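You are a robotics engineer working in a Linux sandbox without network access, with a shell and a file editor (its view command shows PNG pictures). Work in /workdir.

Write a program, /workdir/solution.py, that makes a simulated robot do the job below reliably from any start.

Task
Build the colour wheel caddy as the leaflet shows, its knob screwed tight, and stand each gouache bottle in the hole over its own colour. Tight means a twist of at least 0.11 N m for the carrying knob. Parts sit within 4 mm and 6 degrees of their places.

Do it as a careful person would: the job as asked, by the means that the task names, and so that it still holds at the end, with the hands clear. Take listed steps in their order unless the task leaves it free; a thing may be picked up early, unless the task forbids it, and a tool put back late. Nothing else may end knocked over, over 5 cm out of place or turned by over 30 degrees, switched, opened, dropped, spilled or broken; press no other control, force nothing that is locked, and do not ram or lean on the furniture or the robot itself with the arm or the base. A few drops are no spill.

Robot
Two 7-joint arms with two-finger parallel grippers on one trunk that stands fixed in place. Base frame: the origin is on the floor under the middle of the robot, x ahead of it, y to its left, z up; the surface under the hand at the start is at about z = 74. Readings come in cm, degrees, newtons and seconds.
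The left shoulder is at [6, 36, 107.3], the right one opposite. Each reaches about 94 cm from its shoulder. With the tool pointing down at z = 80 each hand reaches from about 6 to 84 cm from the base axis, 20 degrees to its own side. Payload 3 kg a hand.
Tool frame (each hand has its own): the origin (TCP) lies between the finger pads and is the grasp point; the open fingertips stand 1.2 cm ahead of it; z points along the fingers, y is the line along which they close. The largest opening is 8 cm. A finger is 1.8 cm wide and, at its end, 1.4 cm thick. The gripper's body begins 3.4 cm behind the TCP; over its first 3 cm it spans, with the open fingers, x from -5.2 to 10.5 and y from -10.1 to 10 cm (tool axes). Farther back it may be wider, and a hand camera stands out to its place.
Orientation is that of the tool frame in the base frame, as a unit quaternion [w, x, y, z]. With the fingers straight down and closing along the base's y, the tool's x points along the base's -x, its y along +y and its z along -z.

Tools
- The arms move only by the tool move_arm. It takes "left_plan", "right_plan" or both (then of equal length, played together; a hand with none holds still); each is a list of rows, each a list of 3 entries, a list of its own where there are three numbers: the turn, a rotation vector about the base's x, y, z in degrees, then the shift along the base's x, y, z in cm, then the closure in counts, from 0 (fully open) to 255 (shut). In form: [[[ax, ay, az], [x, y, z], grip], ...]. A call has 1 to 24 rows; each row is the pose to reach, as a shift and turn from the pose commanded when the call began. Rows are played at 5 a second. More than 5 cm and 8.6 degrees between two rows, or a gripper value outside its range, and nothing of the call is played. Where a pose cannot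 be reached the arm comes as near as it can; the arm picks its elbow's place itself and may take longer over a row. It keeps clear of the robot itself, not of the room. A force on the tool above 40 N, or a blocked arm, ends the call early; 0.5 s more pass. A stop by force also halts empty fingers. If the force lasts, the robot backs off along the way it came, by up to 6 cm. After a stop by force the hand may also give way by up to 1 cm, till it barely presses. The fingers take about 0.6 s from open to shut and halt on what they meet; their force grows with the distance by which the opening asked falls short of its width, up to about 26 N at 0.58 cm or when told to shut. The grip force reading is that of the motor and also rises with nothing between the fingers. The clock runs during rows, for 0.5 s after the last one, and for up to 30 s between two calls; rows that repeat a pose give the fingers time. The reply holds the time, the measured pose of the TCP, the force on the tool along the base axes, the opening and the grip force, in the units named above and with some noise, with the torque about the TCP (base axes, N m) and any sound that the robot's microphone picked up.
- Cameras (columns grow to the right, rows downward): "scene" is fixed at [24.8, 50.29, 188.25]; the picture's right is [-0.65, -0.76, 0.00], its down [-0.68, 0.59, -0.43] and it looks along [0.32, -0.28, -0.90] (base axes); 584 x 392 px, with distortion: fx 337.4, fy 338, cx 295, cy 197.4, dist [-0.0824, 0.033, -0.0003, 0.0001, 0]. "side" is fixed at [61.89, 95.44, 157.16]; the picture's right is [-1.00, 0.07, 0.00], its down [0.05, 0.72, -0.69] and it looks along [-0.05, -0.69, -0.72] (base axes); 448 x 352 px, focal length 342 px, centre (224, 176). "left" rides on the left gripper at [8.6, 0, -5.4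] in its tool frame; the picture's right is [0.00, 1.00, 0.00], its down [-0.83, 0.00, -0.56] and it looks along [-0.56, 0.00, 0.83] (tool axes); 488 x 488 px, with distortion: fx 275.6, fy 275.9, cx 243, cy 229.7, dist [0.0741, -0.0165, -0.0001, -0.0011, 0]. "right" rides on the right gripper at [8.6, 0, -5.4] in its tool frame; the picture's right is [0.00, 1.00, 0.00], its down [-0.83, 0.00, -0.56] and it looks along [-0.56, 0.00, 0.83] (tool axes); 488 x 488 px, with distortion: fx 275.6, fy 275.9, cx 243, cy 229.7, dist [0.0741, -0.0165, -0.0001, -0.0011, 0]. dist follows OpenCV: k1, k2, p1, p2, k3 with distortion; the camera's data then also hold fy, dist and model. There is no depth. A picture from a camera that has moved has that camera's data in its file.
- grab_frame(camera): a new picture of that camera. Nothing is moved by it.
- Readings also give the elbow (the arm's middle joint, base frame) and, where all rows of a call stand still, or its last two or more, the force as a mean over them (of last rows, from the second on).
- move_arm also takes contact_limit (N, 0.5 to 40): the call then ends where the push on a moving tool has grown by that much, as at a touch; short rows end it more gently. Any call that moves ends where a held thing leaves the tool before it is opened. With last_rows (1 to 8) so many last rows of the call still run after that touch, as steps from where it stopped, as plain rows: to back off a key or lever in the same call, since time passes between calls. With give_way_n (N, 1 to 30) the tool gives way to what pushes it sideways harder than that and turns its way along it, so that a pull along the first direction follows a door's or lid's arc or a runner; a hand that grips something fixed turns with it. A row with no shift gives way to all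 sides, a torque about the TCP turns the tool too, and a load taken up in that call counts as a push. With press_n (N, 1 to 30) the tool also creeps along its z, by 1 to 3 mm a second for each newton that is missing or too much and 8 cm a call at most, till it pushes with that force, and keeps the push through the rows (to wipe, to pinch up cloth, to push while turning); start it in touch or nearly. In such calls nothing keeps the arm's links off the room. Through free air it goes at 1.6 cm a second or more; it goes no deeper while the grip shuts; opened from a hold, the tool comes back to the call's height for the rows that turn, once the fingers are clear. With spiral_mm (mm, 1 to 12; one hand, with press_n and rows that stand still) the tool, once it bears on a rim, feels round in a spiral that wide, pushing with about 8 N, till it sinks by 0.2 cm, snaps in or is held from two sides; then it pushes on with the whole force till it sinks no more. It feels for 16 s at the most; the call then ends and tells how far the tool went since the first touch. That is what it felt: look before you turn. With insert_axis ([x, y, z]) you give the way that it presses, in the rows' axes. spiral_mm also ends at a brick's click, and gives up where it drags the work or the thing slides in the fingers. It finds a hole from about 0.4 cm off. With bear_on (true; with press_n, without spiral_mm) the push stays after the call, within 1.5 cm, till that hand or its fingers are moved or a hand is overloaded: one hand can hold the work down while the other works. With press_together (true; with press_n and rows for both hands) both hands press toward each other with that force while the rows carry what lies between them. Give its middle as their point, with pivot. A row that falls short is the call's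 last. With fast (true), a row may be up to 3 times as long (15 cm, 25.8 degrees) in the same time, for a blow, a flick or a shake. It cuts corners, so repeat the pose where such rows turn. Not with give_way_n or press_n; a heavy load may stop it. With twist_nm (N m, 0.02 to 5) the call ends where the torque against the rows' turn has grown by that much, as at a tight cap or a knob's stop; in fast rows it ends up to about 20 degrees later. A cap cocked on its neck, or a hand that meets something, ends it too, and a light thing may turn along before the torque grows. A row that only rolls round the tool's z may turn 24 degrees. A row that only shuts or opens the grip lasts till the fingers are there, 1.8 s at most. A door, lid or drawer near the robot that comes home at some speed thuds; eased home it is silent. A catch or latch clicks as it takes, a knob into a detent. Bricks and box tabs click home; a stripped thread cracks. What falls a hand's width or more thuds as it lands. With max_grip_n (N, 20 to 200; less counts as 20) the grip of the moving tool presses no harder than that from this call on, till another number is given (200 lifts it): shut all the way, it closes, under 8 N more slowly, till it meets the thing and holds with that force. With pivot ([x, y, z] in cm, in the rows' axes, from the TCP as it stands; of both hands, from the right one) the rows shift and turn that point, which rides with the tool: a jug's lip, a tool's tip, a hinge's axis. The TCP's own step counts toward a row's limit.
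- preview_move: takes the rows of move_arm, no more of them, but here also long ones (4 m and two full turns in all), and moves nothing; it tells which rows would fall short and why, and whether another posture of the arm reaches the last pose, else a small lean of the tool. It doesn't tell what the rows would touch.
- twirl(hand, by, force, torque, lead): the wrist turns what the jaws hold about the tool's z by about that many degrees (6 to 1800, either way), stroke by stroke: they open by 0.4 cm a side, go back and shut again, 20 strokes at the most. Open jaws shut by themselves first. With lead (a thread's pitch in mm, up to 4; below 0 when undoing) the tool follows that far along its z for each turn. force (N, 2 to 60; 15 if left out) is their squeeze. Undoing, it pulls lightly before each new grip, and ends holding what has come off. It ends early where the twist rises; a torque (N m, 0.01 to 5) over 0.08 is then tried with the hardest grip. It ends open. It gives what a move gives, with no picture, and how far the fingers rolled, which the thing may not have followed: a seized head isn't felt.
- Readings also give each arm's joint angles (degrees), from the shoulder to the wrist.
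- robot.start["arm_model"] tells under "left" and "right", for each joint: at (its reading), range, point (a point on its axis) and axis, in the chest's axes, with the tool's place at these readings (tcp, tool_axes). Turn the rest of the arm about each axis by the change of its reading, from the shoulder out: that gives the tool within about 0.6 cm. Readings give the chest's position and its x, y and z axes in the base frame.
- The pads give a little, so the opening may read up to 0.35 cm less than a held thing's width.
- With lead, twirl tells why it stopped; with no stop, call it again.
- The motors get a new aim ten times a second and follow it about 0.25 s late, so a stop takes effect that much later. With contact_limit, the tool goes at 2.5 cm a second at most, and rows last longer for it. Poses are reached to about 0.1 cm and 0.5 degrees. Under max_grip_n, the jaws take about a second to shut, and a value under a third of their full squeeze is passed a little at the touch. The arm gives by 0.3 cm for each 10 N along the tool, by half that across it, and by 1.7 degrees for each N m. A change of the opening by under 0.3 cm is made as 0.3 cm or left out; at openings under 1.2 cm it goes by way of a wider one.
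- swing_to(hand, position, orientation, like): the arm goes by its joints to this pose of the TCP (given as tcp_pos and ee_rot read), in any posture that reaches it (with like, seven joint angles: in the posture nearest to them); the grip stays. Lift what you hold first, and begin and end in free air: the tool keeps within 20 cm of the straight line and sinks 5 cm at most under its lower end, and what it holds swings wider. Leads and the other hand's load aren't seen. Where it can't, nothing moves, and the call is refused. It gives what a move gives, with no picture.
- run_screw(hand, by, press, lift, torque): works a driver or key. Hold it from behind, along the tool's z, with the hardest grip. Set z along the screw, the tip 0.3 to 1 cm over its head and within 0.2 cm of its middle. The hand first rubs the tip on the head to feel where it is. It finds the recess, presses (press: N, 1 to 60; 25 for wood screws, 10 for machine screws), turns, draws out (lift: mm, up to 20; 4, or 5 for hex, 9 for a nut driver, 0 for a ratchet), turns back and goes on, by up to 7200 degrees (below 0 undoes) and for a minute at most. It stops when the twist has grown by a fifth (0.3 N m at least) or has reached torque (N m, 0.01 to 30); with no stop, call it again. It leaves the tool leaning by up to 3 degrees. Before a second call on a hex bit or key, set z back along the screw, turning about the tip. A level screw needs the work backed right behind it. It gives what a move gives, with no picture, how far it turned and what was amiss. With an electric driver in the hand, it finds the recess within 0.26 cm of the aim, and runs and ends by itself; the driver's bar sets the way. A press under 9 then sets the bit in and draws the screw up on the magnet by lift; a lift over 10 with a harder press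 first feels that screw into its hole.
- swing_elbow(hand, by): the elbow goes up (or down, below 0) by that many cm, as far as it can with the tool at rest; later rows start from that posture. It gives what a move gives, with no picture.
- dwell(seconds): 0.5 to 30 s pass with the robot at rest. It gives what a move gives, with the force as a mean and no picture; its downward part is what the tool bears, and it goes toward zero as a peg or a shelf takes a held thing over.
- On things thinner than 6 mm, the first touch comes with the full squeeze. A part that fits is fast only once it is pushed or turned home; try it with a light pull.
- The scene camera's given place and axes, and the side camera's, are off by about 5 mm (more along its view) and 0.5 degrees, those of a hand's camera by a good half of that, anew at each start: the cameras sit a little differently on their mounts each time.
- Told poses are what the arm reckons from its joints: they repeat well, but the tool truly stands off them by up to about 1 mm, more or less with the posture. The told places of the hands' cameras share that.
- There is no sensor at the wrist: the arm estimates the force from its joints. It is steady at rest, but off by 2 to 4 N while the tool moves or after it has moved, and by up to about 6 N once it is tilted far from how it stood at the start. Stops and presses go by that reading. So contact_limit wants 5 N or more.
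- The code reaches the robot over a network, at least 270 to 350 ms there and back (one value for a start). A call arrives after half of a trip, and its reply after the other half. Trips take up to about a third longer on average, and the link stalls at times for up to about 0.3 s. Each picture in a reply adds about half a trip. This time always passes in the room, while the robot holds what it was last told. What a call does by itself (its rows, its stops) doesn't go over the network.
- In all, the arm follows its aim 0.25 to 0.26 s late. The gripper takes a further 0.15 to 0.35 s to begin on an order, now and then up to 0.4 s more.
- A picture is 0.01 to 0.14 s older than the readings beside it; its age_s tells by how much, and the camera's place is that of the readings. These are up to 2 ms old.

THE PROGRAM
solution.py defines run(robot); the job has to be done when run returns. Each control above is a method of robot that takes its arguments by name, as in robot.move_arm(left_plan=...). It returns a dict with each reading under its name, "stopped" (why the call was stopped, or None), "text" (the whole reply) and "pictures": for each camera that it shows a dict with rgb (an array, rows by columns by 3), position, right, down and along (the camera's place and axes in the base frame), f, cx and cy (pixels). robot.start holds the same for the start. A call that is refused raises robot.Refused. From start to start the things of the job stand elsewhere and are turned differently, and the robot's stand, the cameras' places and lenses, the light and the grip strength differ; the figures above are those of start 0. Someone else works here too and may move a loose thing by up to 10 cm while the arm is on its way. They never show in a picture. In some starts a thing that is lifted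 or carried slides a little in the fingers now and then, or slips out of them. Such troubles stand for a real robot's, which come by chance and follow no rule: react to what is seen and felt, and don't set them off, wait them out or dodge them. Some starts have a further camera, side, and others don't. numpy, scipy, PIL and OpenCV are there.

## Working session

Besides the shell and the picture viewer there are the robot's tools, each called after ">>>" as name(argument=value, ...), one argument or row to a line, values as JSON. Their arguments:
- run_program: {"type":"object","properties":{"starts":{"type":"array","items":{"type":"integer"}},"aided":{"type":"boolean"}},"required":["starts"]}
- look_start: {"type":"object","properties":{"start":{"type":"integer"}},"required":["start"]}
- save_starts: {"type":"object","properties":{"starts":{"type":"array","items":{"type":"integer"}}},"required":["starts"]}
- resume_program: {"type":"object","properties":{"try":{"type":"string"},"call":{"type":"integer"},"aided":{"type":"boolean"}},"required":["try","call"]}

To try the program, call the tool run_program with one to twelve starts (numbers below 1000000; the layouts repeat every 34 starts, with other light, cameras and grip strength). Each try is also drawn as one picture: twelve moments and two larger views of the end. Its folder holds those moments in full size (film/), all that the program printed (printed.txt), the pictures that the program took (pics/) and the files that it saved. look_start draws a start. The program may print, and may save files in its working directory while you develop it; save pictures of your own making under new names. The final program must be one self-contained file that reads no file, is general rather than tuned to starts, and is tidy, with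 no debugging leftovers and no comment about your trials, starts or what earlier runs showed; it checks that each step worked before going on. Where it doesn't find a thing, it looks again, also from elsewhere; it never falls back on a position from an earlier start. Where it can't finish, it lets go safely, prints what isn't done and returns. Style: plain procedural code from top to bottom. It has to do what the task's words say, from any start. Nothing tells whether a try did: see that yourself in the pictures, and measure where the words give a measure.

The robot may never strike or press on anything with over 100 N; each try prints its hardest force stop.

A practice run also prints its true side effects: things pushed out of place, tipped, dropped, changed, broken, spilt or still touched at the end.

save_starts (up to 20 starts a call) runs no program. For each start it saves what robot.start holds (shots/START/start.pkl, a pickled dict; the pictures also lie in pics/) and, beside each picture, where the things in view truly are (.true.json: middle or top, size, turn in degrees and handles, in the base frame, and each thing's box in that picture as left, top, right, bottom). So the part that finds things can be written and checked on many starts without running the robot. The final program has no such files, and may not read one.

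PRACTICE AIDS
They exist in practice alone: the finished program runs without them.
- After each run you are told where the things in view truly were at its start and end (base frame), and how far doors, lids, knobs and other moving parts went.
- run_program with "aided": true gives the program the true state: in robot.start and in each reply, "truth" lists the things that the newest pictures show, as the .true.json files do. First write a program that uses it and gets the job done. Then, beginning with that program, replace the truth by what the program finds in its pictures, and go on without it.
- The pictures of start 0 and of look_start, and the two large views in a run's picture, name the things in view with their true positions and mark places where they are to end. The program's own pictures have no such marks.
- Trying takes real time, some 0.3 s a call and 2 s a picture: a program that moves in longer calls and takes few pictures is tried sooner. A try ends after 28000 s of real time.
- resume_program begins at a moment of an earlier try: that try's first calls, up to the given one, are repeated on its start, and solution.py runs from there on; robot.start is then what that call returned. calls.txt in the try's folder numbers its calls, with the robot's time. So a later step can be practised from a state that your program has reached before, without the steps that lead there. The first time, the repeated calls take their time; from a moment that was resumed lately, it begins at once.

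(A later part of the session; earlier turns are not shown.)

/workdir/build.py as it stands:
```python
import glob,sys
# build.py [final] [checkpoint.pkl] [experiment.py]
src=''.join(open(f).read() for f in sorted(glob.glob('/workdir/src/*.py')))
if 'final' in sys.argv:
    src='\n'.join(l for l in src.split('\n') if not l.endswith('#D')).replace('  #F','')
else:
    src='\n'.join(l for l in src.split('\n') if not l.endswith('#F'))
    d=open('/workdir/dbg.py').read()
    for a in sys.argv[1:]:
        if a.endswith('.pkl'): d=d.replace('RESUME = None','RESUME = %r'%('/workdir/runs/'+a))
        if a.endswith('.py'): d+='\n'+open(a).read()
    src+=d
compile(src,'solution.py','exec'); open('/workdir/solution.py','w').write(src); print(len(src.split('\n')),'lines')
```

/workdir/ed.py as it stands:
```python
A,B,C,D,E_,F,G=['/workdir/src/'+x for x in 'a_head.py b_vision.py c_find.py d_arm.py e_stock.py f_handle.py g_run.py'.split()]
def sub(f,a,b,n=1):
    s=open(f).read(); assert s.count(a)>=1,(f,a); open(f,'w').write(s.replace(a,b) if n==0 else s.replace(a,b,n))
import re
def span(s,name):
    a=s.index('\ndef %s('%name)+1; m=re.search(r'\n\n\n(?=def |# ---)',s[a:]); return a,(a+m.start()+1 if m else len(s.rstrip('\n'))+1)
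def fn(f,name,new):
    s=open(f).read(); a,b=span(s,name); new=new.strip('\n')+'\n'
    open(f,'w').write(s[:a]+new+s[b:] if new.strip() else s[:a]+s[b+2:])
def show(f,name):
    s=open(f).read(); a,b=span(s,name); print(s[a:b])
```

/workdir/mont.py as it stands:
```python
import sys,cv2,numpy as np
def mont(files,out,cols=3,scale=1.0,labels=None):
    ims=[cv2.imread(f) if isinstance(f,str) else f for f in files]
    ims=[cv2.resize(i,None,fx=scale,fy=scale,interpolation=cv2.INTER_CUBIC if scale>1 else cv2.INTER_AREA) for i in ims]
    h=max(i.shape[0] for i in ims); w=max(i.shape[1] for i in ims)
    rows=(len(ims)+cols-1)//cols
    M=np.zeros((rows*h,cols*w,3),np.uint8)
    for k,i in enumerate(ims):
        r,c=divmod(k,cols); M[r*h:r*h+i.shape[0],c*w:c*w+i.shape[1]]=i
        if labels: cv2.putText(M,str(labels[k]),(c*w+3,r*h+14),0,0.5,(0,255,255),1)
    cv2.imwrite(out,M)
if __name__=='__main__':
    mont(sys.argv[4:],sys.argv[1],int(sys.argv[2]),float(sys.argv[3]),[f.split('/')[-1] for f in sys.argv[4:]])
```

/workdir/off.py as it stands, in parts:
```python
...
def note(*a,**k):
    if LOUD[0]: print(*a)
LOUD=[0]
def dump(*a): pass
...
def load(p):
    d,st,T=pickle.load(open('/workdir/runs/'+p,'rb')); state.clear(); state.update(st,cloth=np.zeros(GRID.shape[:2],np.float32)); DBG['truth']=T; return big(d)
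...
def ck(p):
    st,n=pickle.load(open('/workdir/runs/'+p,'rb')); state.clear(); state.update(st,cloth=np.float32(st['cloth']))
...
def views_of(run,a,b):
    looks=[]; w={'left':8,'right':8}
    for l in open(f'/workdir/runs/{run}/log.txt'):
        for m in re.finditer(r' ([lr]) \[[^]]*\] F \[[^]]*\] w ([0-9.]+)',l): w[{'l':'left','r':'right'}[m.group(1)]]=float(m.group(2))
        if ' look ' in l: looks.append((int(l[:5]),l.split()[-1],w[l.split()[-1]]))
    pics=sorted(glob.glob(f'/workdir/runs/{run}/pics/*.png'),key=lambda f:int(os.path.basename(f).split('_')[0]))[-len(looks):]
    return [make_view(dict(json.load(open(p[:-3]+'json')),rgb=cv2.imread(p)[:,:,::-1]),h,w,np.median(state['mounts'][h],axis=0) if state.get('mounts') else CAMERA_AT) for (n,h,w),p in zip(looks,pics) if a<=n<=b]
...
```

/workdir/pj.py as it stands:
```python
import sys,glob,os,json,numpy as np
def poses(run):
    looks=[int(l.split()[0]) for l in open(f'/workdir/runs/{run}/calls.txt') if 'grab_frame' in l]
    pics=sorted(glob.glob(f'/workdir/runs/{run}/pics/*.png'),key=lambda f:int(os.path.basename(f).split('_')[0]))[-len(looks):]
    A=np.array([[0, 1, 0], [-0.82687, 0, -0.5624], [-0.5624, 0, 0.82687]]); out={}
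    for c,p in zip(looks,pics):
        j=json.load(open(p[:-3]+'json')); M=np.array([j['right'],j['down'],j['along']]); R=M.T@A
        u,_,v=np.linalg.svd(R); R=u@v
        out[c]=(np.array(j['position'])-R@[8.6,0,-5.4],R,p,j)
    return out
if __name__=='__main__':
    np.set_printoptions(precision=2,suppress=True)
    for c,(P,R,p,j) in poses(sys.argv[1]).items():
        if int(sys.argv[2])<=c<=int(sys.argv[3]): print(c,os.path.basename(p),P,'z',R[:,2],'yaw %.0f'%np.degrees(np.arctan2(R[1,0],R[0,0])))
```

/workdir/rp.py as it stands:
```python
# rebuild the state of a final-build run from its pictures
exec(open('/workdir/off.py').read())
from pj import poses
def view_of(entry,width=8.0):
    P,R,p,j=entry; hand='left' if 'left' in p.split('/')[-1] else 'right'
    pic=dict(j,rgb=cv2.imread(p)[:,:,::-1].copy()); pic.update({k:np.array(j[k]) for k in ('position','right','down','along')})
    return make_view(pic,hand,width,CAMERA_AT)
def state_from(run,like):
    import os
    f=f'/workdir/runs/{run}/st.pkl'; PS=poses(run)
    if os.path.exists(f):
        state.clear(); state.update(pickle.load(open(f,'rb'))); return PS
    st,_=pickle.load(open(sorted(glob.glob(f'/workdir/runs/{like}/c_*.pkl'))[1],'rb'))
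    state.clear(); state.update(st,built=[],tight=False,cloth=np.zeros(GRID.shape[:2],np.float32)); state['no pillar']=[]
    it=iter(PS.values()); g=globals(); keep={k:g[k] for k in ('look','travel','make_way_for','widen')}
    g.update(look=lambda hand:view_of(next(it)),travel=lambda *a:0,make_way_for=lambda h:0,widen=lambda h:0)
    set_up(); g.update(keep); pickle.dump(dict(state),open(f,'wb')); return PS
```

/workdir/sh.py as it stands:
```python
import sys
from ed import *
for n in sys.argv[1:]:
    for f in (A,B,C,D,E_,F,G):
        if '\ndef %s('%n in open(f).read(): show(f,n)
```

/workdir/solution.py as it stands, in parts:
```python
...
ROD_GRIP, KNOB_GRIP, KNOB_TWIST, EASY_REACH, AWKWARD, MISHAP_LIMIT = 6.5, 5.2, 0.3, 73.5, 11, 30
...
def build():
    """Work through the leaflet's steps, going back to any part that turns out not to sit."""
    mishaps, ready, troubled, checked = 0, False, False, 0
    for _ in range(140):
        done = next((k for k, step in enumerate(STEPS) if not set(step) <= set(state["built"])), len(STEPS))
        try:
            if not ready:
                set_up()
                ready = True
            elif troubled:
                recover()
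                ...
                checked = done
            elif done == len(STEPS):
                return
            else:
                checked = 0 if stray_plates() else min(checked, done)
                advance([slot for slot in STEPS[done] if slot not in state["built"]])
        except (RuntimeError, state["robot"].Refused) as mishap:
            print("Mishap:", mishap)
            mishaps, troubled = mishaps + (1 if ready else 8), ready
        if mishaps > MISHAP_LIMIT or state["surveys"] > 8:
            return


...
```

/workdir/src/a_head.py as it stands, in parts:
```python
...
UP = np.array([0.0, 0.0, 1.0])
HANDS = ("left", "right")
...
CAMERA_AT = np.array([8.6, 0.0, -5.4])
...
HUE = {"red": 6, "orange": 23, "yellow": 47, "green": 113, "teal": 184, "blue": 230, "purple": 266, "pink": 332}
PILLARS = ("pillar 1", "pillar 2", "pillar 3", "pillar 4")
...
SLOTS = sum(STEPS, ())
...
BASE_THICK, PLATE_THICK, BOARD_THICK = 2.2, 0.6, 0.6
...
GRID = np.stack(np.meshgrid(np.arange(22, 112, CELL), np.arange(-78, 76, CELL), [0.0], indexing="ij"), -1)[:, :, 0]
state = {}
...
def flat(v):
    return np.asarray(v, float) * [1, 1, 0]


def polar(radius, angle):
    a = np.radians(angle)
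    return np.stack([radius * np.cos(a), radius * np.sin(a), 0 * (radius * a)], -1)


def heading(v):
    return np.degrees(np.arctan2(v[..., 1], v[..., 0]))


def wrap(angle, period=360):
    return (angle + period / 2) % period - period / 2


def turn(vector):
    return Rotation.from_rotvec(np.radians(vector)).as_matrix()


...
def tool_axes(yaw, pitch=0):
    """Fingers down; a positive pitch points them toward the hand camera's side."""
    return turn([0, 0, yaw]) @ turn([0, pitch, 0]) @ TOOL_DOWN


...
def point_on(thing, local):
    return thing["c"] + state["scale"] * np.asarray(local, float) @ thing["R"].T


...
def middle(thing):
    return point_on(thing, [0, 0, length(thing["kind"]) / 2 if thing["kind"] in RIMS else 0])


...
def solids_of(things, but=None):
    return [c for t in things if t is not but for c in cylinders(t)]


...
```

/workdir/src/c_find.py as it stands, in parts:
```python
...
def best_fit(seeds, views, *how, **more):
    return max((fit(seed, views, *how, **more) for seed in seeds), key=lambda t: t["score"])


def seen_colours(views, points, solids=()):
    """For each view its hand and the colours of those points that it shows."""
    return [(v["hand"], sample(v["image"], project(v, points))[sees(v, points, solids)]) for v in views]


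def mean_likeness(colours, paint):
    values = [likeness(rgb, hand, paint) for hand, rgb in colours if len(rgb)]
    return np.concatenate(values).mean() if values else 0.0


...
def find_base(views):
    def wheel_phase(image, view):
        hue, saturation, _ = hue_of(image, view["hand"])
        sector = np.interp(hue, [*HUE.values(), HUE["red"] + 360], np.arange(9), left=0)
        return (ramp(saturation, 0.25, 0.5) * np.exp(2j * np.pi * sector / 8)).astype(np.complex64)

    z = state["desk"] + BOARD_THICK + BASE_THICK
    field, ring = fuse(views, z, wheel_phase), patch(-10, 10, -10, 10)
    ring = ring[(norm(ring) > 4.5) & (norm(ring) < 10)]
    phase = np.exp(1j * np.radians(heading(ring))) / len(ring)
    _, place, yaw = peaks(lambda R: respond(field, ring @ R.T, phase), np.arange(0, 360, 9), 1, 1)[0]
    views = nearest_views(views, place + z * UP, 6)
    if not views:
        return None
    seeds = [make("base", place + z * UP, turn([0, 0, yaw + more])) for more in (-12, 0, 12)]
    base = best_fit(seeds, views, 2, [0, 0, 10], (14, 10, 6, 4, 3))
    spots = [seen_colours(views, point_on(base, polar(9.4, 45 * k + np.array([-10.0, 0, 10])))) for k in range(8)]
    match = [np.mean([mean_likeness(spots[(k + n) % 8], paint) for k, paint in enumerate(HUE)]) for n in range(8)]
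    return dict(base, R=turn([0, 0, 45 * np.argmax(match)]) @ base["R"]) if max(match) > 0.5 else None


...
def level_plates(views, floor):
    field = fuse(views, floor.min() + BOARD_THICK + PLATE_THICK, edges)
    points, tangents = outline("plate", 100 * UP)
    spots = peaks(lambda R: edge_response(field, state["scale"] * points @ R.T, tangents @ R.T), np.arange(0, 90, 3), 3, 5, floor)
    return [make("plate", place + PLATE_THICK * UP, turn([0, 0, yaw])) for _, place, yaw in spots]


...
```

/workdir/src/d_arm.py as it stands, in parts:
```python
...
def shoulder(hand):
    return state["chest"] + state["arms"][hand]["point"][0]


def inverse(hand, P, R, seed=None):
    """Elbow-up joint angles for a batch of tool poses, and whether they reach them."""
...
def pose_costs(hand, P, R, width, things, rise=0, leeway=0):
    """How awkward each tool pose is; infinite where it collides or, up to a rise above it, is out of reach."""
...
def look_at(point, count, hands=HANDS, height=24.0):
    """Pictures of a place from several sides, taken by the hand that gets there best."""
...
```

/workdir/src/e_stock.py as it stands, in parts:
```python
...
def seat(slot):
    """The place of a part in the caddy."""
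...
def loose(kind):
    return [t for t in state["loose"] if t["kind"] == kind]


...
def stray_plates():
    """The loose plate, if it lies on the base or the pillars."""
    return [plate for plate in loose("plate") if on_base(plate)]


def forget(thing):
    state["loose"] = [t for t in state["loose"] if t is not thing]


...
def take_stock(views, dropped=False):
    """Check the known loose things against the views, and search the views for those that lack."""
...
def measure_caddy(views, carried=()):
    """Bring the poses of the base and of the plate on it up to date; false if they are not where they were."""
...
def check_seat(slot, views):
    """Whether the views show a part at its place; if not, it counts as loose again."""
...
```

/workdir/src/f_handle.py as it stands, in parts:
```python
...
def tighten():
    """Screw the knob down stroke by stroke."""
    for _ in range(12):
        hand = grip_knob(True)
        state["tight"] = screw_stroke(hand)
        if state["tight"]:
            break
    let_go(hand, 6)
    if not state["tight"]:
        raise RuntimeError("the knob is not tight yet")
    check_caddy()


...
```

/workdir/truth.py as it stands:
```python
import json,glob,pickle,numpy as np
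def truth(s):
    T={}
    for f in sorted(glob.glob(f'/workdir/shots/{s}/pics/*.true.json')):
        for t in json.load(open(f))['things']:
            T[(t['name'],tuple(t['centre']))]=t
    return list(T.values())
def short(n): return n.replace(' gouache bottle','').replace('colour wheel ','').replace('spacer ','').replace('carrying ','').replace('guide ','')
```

```bash
cd /workdir && cp -r src src_bak15 && python3 sh.py mean_likeness peaks solids_of && cat > e1.py <<'E'
from ed import *
sub(C,'''    base = best_fit(seeds, views, 2, [0, 0, 10], (14, 10, 6, 4, 3))
    spots = [seen_colours(views, point_on(base, polar(9.4, 45 * k + np.array([-10.0, 0, 10])))) for k in range(8)]
    match = [np.mean([mean_likeness(spots[(k + n) % 8], paint) for k, paint in enumerate(HUE)]) for n in range(8)]
    return dict(base, R=turn([0, 0, 45 * np.argmax(match)]) @ base["R"]) if max(match) > 0.5 else None
''','''    return turned_by_colours(best_fit(seeds, views, 2, [0, 0, 10], (14, 10, 6, 4, 3)), views)


def turned_by_colours(base, views, solids=()):
    """The base turned by whole sectors until they match the colours in the views, or None."""
    spots = [seen_colours(views, point_on(base, polar(9.4, 45 * k + np.array([-10.0, 0, 10]))), solids) for k in range(8)]
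    match = [np.mean([mean_likeness(spots[(k + n) % 8], paint) for k, paint in enumerate(HUE)]) for n in range(8)]
    note("sectors", np.round(match, 2), [sum(len(c) for _, c in s) for s in spots])  #D
    return dict(base, R=turn([0, 0, 45 * np.argmax(match)]) @ base["R"]) if max(match) > (0.25 if solids else 0.5) else None
''')
fn(E_,'check_caddy','''def find_covered_base(views):
    """The base, found by the plate that sits on it, or None."""
    top, base = seat("plate")["c"][2], state["base"]
    seeds = level_plates(views, np.full(GRID.shape[:2], top - BOARD_THICK - PLATE_THICK))
    plate = best_fit([dict(seed, c=flat(seed["c"]) + top * UP) for seed in seeds], views, [1, 1, 0.15], [0, 0, 4], (8, 5, 3, 2))
    return turned_by_colours(dict(base, c=plate["c"] + (base["c"][2] - top) * UP, R=plate["R"]), views, solids_of([plate]))


def check_caddy():
    """Look the caddy over: find it again if it was moved, and check the parts that show."""
    views = look_at(state["base"]["c"] + 3 * UP, 3, height=29)
    if not measure_caddy(views):
        views += look_at(state["base"]["c"], 4, height=36)
        state["base"] = "plate" in state["built"] and find_covered_base(views) or find_base(views) or state["base"]
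        if not measure_caddy(views) and state["built"][-1:] == ["plate"]:
            check_seat("plate", views)
        if not measure_caddy(views):
            raise RuntimeError("the caddy was not found again")
    fixed = PILLARS * bool("plate" in state["built"] or stray_plates()) + ("plate", "knob") * state["tight"]
    for slot in [s for s in state["built"] if s not in fixed]:
        check_seat(slot, views)
    return views
''')
sub(F,'for _ in range(12):\n        hand = grip_knob','for _ in range(20):\n        hand = grip_knob')
E
PYTHONPATH=. python3 e1.py && cat > t2.py <<'E'
exec(open('/workdir/rp.py').read())
PS=poses('065_start400'); state.update(pickle.load(open('v/s400.pkl','rb')))
LOUD[0]=1
V=[view_of(PS[c]) for c in PS if 413<=c<=425]
t=time.time(); b=find_covered_base(V); print(b and (b['c'],heading(b['R'][:,0]),b['score']),time.time()-t)
state['base']=b; print(measure_caddy(V))
# a filled caddy, with three views only
for run in ('063_start305','063_start300','063_start292','063_start310'):
    f=sorted(glob.glob(f'runs/{run}/c_*.pkl')); ck(f[-1][5:]); n=int(f[-1][-8:-4]); V=views_of(run,int(f[-2][-8:-4]),n); old_=state['base']
    b=find_covered_base(V); print(run,len(V),b and (b['c']-old_['c'],wrap(heading(b['R'][:,0])-heading(old_['R'][:,0]))))
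E
python3 t2.py
```

```text
def mean_likeness(colours, paint):
    values = [likeness(rgb, hand, paint) for hand, rgb in colours if len(rgb)]
    return np.concatenate(values).mean() if values else 0.0

def peaks(response, yaws, count, apart, floor=0.0):
    """The best places of a response over some yaws, as (value, place on the floor, yaw)."""
    best, best_yaw = np.full(GRID.shape[:2], -9.0), np.zeros(GRID.shape[:2])
    for yaw in yaws:
        value = response(turn([0, 0, yaw]))
        best_yaw[value > best] = yaw
        best = np.maximum(best, value)
    floor = np.broadcast_to(floor, best.shape)
    best, found = np.where(np.isfinite(floor), best, -9.0), []
    while len(found) < count and best.max() > -9:
        i, j = np.unravel_index(best.argmax(), best.shape)
        found.append((best[i, j], GRID[i, j] + floor[i, j] * UP, best_yaw[i, j]))
        cv2.circle(best, (int(j), int(i)), int(apart / CELL), -9.0, -1)
    return found

def solids_of(things, but=None):
    return [c for t in things if t is not but for c in cylinders(t)]

sectors [0.   0.   0.86 0.02 0.   0.   0.   0.  ] [9, 12, 8, 9, 8, 5, 10, 10]
(array([64.32, 16.24, 77.26]), np.float64(168.43055361713238), np.float64(0.8695571888031117)) 1.0310437679290771
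plate [ 0.    0.   -0.01] 0.00 score 0.78 1479
base [ 0.01  0.06 -0.01] -1.05 score 0.82 531 
True
sectors [0.   0.   0.   0.   0.28 0.01 0.   0.  ] [5, 5, 5, 7, 5, 2, 3, 2]
063_start305 4 (array([0.03, 0.01, 0.02]), np.float64(0.2533881751273839))
sectors [0.01 0.   0.   0.   0.   0.05 0.36 0.02] [4, 5, 3, 4, 3, 3, 5, 4]
063_start300 4 (array([ 0.  , -0.02,  0.01]), np.float64(0.8406557715807708))
sectors [0.38 0.   0.   0.   0.   0.   0.   0.07] [4, 2, 3, 5, 4, 6, 5, 4]
063_start292 4 (array([ 0.03,  0.06, -0.01]), np.float64(-0.08083921426901952))
sectors [0.48 0.01 0.   0.   0.   0.   0.   0.1 ] [5, 3, 3, 5, 3, 7, 6, 3]
063_start310 4 (array([-0.04, -0.03,  0.01]), np.float64(0.1732570408622962))
```

```bash
cd /workdir && cat x_short.py; python3 sh.py command set_opening shut; cat > t3.py <<'E'
exec(open('/workdir/rp.py').read())
PS=poses('065_start400'); state.update(pickle.load(open('v/s400.pkl','rb')))
state['screwing']=('left',heading(PS[395][1][:,1])-heading(state['base']['R'][:,1]))
state['mounts']={h:[CAMERA_AT]*9 for h in HANDS}; state['grip']={'left':120,'right':0}; state['carries']=0; state.pop('caddy home',None)
print([k for k in state])
pickle.dump((dict(state),394),open('runs/065_start400/c_0394.pkl','wb'))
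E
python3 t3.py
cat > x_t.py <<'E'
STEPS = STEPS[:3]
_roll = roll
def roll(hand, angle, step, **o):
    a = _roll(hand, angle, step, **o)
    r = state["reading"]
    print("roll", angle, "->", round(a, 1), r["stopped"], "w", r[hand + "_gripper_width"], "gf", r[hand + "_grip_force"], "T", r[hand + "_torque"], "F", r[hand + "_wrist_force"], "t", r["t"])
    return a
_resume = resume
def resume(robot):
    x = _resume(robot)
    state["reading"] = robot.start if "left_tcp_pos" in robot.start else robot.dwell(seconds=0.5)
    return x
E
python3 build.py 065_start400/c_0394.pkl x_t.py
```

```text
DBG["troubled"] = True
STEPS = STEPS[:4]
def command(name, **arguments):
    state["reading"] = getattr(state["robot"], name)(**arguments)
    note(name, {k: v for k, v in arguments.items() if k not in ("left_plan", "right_plan", "like", "orientation", "position")}, brief=1)  #D
    held = state["held"]
    if held and opening(held["hand"]) < 0.4 * held["width"]:
        state["held"], state["fallen"] = None, held["kind"]
        raise RuntimeError(f"the {held['kind']} has slipped out of the fingers")
    return state["reading"]

def set_opening(hand, width):
    state["grip"][hand] = int(np.clip(255 * (1 - width / 8), 0, 255))
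    move(hand, pose(hand)[0], rest=2)

def shut(hand):
    state["grip"][hand] = 255
    move(hand, pose(hand)[0], rest=4)

['reading', 'held', 'fallen', 'doubt', 'built', 'tight', 'surveys', 'carries', 'cloth', 'grip', 'mounts', 'no pillar', 'tints', 'arms', 'chest', 'base', 'leaflet', 'loose', 'desk', 'scale', 'eye', 'calibrated', 'white', 'board', 'desk ends', 'plate', 'screwing']
2392 lines
```

>>> resume_program(
  try="065_start400",
  call=394,
  aided=true,
)

```text
start 400: the program ran to its end; ended at 827 s after 25 calls; force stops 0; side effects: none; picture: runs/066_start400/film.png
truly, at the start (base frame, cm): colour wheel base middle [65.1, 16.3, 79.7], turned 90.0 degrees; spacer pillar middle [53.3, 45.2, 77.8], turned 85.0 degrees; spacer pillar middle [56.6, 40.9, 77.8], turned -89.0 degrees; spacer pillar middle [48.8, 38.1, 77.3], turned 92.0 degrees; spacer pillar middle [42.1, 12.1, 77.3], turned 14.0 degrees; guide plate middle [73.4, 43.3, 76.2], turned -141.0 degrees; red gouache bottle middle [92.3, -22.7, 76.1], turned 91.0 degrees; orange gouache bottle middle [79.7, 27.2, 79.9], turned 177.0 degrees; yellow gouache bottle middle [65.6, -22.0, 79.9], turned 26.0 degrees; green gouache bottle middle [90.4, -8.4, 76.1], turned -89.0 degrees; teal gouache bottle middle [68.4, -9.7, 79.9], turned -160.0 degrees; blue gouache bottle middle [80.6, 9.5, 79.9], turned 62.0 degrees; purple gouache bottle middle [73.7, -9.2, 79.9], turned 65.0 degrees; pink gouache bottle middle [75.6, -22.8, 79.9], turned 33.0 degrees; carrying knob middle [53.0, -11.0, 76.5], turned -121.0 degrees; caddy project board middle [69.0, 14.0, 75.5], turned -89.0 degrees
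truly, at the end (base frame, cm): colour wheel base middle [65.0, 16.4, 79.7], turned 91.0 degrees; spacer pillar middle [67.3, 14.2, 79.1], turned 31.0 degrees; spacer pillar middle [62.6, 18.6, 79.1], turned -103.0 degrees; spacer pillar middle [67.2, 18.7, 79.1], turned 119.0 degrees; spacer pillar middle [62.7, 14.1, 79.1], turned -16.0 degrees; guide plate middle [64.9, 16.3, 82.0], turned -178.0 degrees; red gouache bottle middle [92.3, -22.7, 76.1], turned 91.0 degrees; orange gouache bottle middle [79.7, 27.2, 79.9], turned 177.0 degrees; yellow gouache bottle middle [65.7, -22.0, 79.9], turned 26.0 degrees; green gouache bottle middle [90.4, -8.4, 76.1], turned -89.0 degrees; teal gouache bottle middle [68.5, -9.8, 79.9], turned -160.0 degrees; blue gouache bottle middle [80.7, 9.4, 79.9], turned 62.0 degrees; purple gouache bottle middle [73.8, -9.2, 79.9], turned 65.0 degrees; pink gouache bottle middle [75.6, -22.8, 79.9], turned 33.0 degrees; carrying knob middle [65.0, 16.4, 86.1], turned -95.0 degrees
roll -0.0 -> -0.0 None w 4.62 gf 0.1 T [-0.11, -0.13, -0.12] F [-0.5, 0.8, -0.4] t 776.1
roll 270.0 -> 19.2 stopped in row 3 (left hand): the torque grew by the amount asked; the commanded pose is now the measured one w 3.29 gf 21.2 T [-0.25, -0.12, 0.08] F [-1.0, -0.1, -0.4] t 782.6
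roll 20 -> 1.3 stopped in row 3 (left hand): the torque grew by the amount asked; the commanded pose is now the measured one w 3.29 gf 21.2 T [-0.28, 0.09, 0.16] F [-0.8, 2.3, 0.3] t 783.9
roll 10 -> 2.6 stopped in row 3 (left hand): the torque grew by the amount asked; the commanded pose is now the measured one w 3.29 gf 21.0 T [-0.34, -0.07, -0.01] F [-0.6, 1.4, 1.0] t 785.3
built 6 calls 419 real 782
```

```bash
cd /workdir && cat > t4.py <<'E'
exec(open('/workdir/rp.py').read())
PS=state_from('065_start407',None)
state['built']=list(SLOTS[:9]); state['loose']=[t for t in loose('bottle') if t['paint'] not in SLOTS[:9]]; state['tight']=True
V=[view_of(PS[c]) for c in (527,529,531)]
state['caddy home']=state['base']['c']; state['base']=find_covered_base(V); print(measure_caddy(V),state['base']['c'])
pu=[t for t in state['loose'] if t['paint']=='purple'][0]; pu['c']=np.array([46,0,state['desk']]); pu['moves']=1
forget([t for t in state['loose'] if t['paint']=='red'][0])
V=[view_of(PS[c]) for c in (518,520,522,524,534,536,539)]
take_stock(V)
red=[t for t in state['loose'] if t['paint']=='red'][0]; print(red['c'],middle(red),red['R'][:,2],shoulder('right'),state['desk'])
state['screwing']=('left',0); state['mounts']={h:[CAMERA_AT]*9 for h in HANDS}; state['grip']={'left':0,'right':0}; state['carries']=1
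pickle.dump((dict(state),555),open('runs/065_start407/c_0555.pkl','wb'))
for z in (76,78,80):
  for pitch in (0,20,30,40,50,60):
    best=[]
    for yaw in (0,180):
        r=np.arange(80,105,0.25); P=np.c_[r,np.full(len(r),-32),np.full(len(r),z)]
        R=np.tile(tool_axes(yaw,pitch if yaw==0 else -pitch),(len(r),1,1)); ok=inverse('right',P,R)[1]; best.append(r[ok].max() if ok.any() else 0)
    print(z,pitch,R[0][:,2],best)
E
python3 t4.py; python3 sh.py tool_axes hand_points
```

```text
True [75.23 12.88 76.97]
[ 95.04 -31.18  76.16] [ 98.3  -34.55  76.11] [ 0.7  -0.72 -0.01] [  5.99 -36.   107.32] 74.4585986176646
76 0 [ 0.  0. -1.] [np.float64(85.25), np.float64(85.5)]
76 20 [-0.34  0.   -0.94] [0, 0]
76 30 [-0.5   0.   -0.87] [0, 0]
76 40 [-0.64  0.   -0.77] [0, 0]
76 50 [-0.77  0.   -0.64] [0, 0]
76 60 [-0.87  0.   -0.5 ] [0, 0]
78 0 [ 0.  0. -1.] [np.float64(85.75), np.float64(85.75)]
78 20 [-0.34  0.   -0.94] [0, 0]
78 30 [-0.5   0.   -0.87] [0, 0]
78 40 [-0.64  0.   -0.77] [0, 0]
78 50 [-0.77  0.   -0.64] [0, 0]
78 60 [-0.87  0.   -0.5 ] [0, 0]
80 0 [ 0.  0. -1.] [np.float64(85.75), np.float64(85.75)]
80 20 [-0.34  0.   -0.94] [0, 0]
80 30 [-0.5   0.   -0.87] [0, 0]
80 40 [-0.64  0.   -0.77] [0, 0]
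80 50 [-0.77  0.   -0.64] [0, 0]
80 60 [-0.87  0.   -0.5 ] [0, 0]
def tool_axes(yaw, pitch=0):
    """Fingers down; a positive pitch points them toward the hand camera's side."""
    return turn([0, 0, yaw]) @ turn([0, pitch, 0]) @ TOOL_DOWN

def hand_points(width):
    """Points on the hand in the tool frame, with the room that each wants around it."""
    fingers = [(x * wide, side * (width / 2 + y * thick), z) for side in (-1, 1) for x in (-1, 0, 1) for y in (0, 0.5, 1)
               for z, wide, thick in ((1.08, 0.9, 1.4), (0.54, 0.9, 1.4), (0, 0.9, 1.5), (-1.1, 1, 1.9), (-2.3, 1.05, 2.3))]
    body = [(x, y, -3.6) for x in np.linspace(-2, 2, 5) for y in np.linspace(-10.2, 10.2, 21)]
    body += [(x * wide, y, z) for x in (-1, 1) for y in np.linspace(-10.2, 10.2, 9) for z, wide in ((-5.5, 2.6), (-8, 3), (-11, 3.3))]
    body += [(x, y, -3.9) for x in (-5.2, -4.1, -3, 3, 4, 5, 6, 7.1, 8.2, 9.3, 10.5) for y in (-1.7, -0.6, 0.6, 1.7)]
    body += [(x, y, z) for x in (-5.2, 10.5) for y in (-1.7, 1.7) for z in (-6, -8)]
    body += [p + z * UP for p in polar(5.4, np.arange(12) * 30.0) for z in (-11, -14, -17, -20, -23.5, -27, -30)]
    body += [(x, y, z) for x in (-2.5, 2.5) for y in (-9.5, 9.5) for z in (-13, -16.5)]
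    return np.array(fingers + body, float), np.r_[np.full(len(fingers), 0.1), np.full(len(body), 0.45)]
```

```bash
cd /workdir && cat > t4.py <<'E'
exec(open('/workdir/off.py').read())
ck('065_start407/c_0555.pkl')
for z in (76,78,83):
  for pitch in (0,20,30,40,50,60,70):
    best=[]
    for yaw in (0,180):
        r=np.arange(80,105,0.25); P=np.c_[r,np.full(len(r),-32),np.full(len(r),z)]
        R=np.tile(tool_axes(yaw,-pitch if yaw==0 else pitch),(len(r),1,1)); ok=inverse('right',P,R)[1]; best.append(float(r[ok].max()) if ok.any() else 0)
        c=np.isfinite(pose_costs('right',P,R,0,[])); best.append(float(r[c].max()) if c.any() else 0)
    print(z,pitch,R[0][:,2],best)
E
python3 t4.py
```

```text
76 0 [ 0.  0. -1.] [85.25, 0, 85.5, 0]
76 20 [ 0.34 -0.   -0.94] [91.25, 91.25, 91.25, 91.25]
76 30 [ 0.5  -0.   -0.87] [93.0, 0, 93.0, 93.0]
76 40 [ 0.64 -0.   -0.77] [94.25, 0, 94.25, 94.25]
76 50 [ 0.77 -0.   -0.64] [94.5, 0, 94.5, 0]
76 60 [ 0.87 -0.   -0.5 ] [93.75, 0, 93.75, 0]
76 70 [ 0.94 -0.   -0.34] [91.75, 0, 91.75, 0]
78 0 [ 0.  0. -1.] [85.75, 85.75, 85.75, 85.75]
78 20 [ 0.34 -0.   -0.94] [91.5, 91.5, 91.5, 91.5]
78 30 [ 0.5  -0.   -0.87] [93.5, 93.5, 93.5, 93.5]
78 40 [ 0.64 -0.   -0.77] [94.75, 0, 94.75, 94.75]
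78 50 [ 0.77 -0.   -0.64] [95.25, 0, 95.25, 95.25]
78 60 [ 0.87 -0.   -0.5 ] [94.5, 0, 94.5, 0]
78 70 [ 0.94 -0.   -0.34] [93.0, 0, 93.0, 0]
83 0 [ 0.  0. -1.] [86.0, 86.0, 86.0, 86.0]
83 20 [ 0.34 -0.   -0.94] [92.25, 92.25, 92.25, 92.25]
83 30 [ 0.5  -0.   -0.87] [94.5, 94.5, 94.5, 94.5]
83 40 [ 0.64 -0.   -0.77] [96.0, 96.0, 96.0, 96.0]
83 50 [ 0.77 -0.   -0.64] [96.75, 96.75, 96.75, 96.75]
83 60 [ 0.87 -0.   -0.5 ] [96.5, 96.5, 96.5, 96.5]
83 70 [ 0.94 -0.   -0.34] [95.0, 0, 95.0, 95.0]
```

```bash
cd /workdir && cat > e1.py <<'E'
from ed import *
sub(G,'mishaps, ready, troubled, checked = 0, False, False, 0','mishaps, ready, troubled, checked = [], False, False, 0')
sub(G,'''            mishaps, troubled = mishaps + (1 if ready else 8), ready
        if mishaps > MISHAP_LIMIT or state["surveys"] > 8:
            return
''','''            mishaps, troubled = mishaps + [(str(mishap), len(state["built"]))], ready
            if len(mishaps) > MISHAP_LIMIT or mishaps.count(mishaps[-1]) > (8 if ready else 3):
                return
        if state["surveys"] > 8:
            return
''')
E
PYTHONPATH=. python3 e1.py && python3 build.py final && cp solution.py final_v2.py && grep -n "note(\|dump(\|DBG\|RESUME" solution.py; python3 -m pyflakes solution.py 2>&1 | head
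```

```text
2254 lines
python3.13: No module named pyflakes
```

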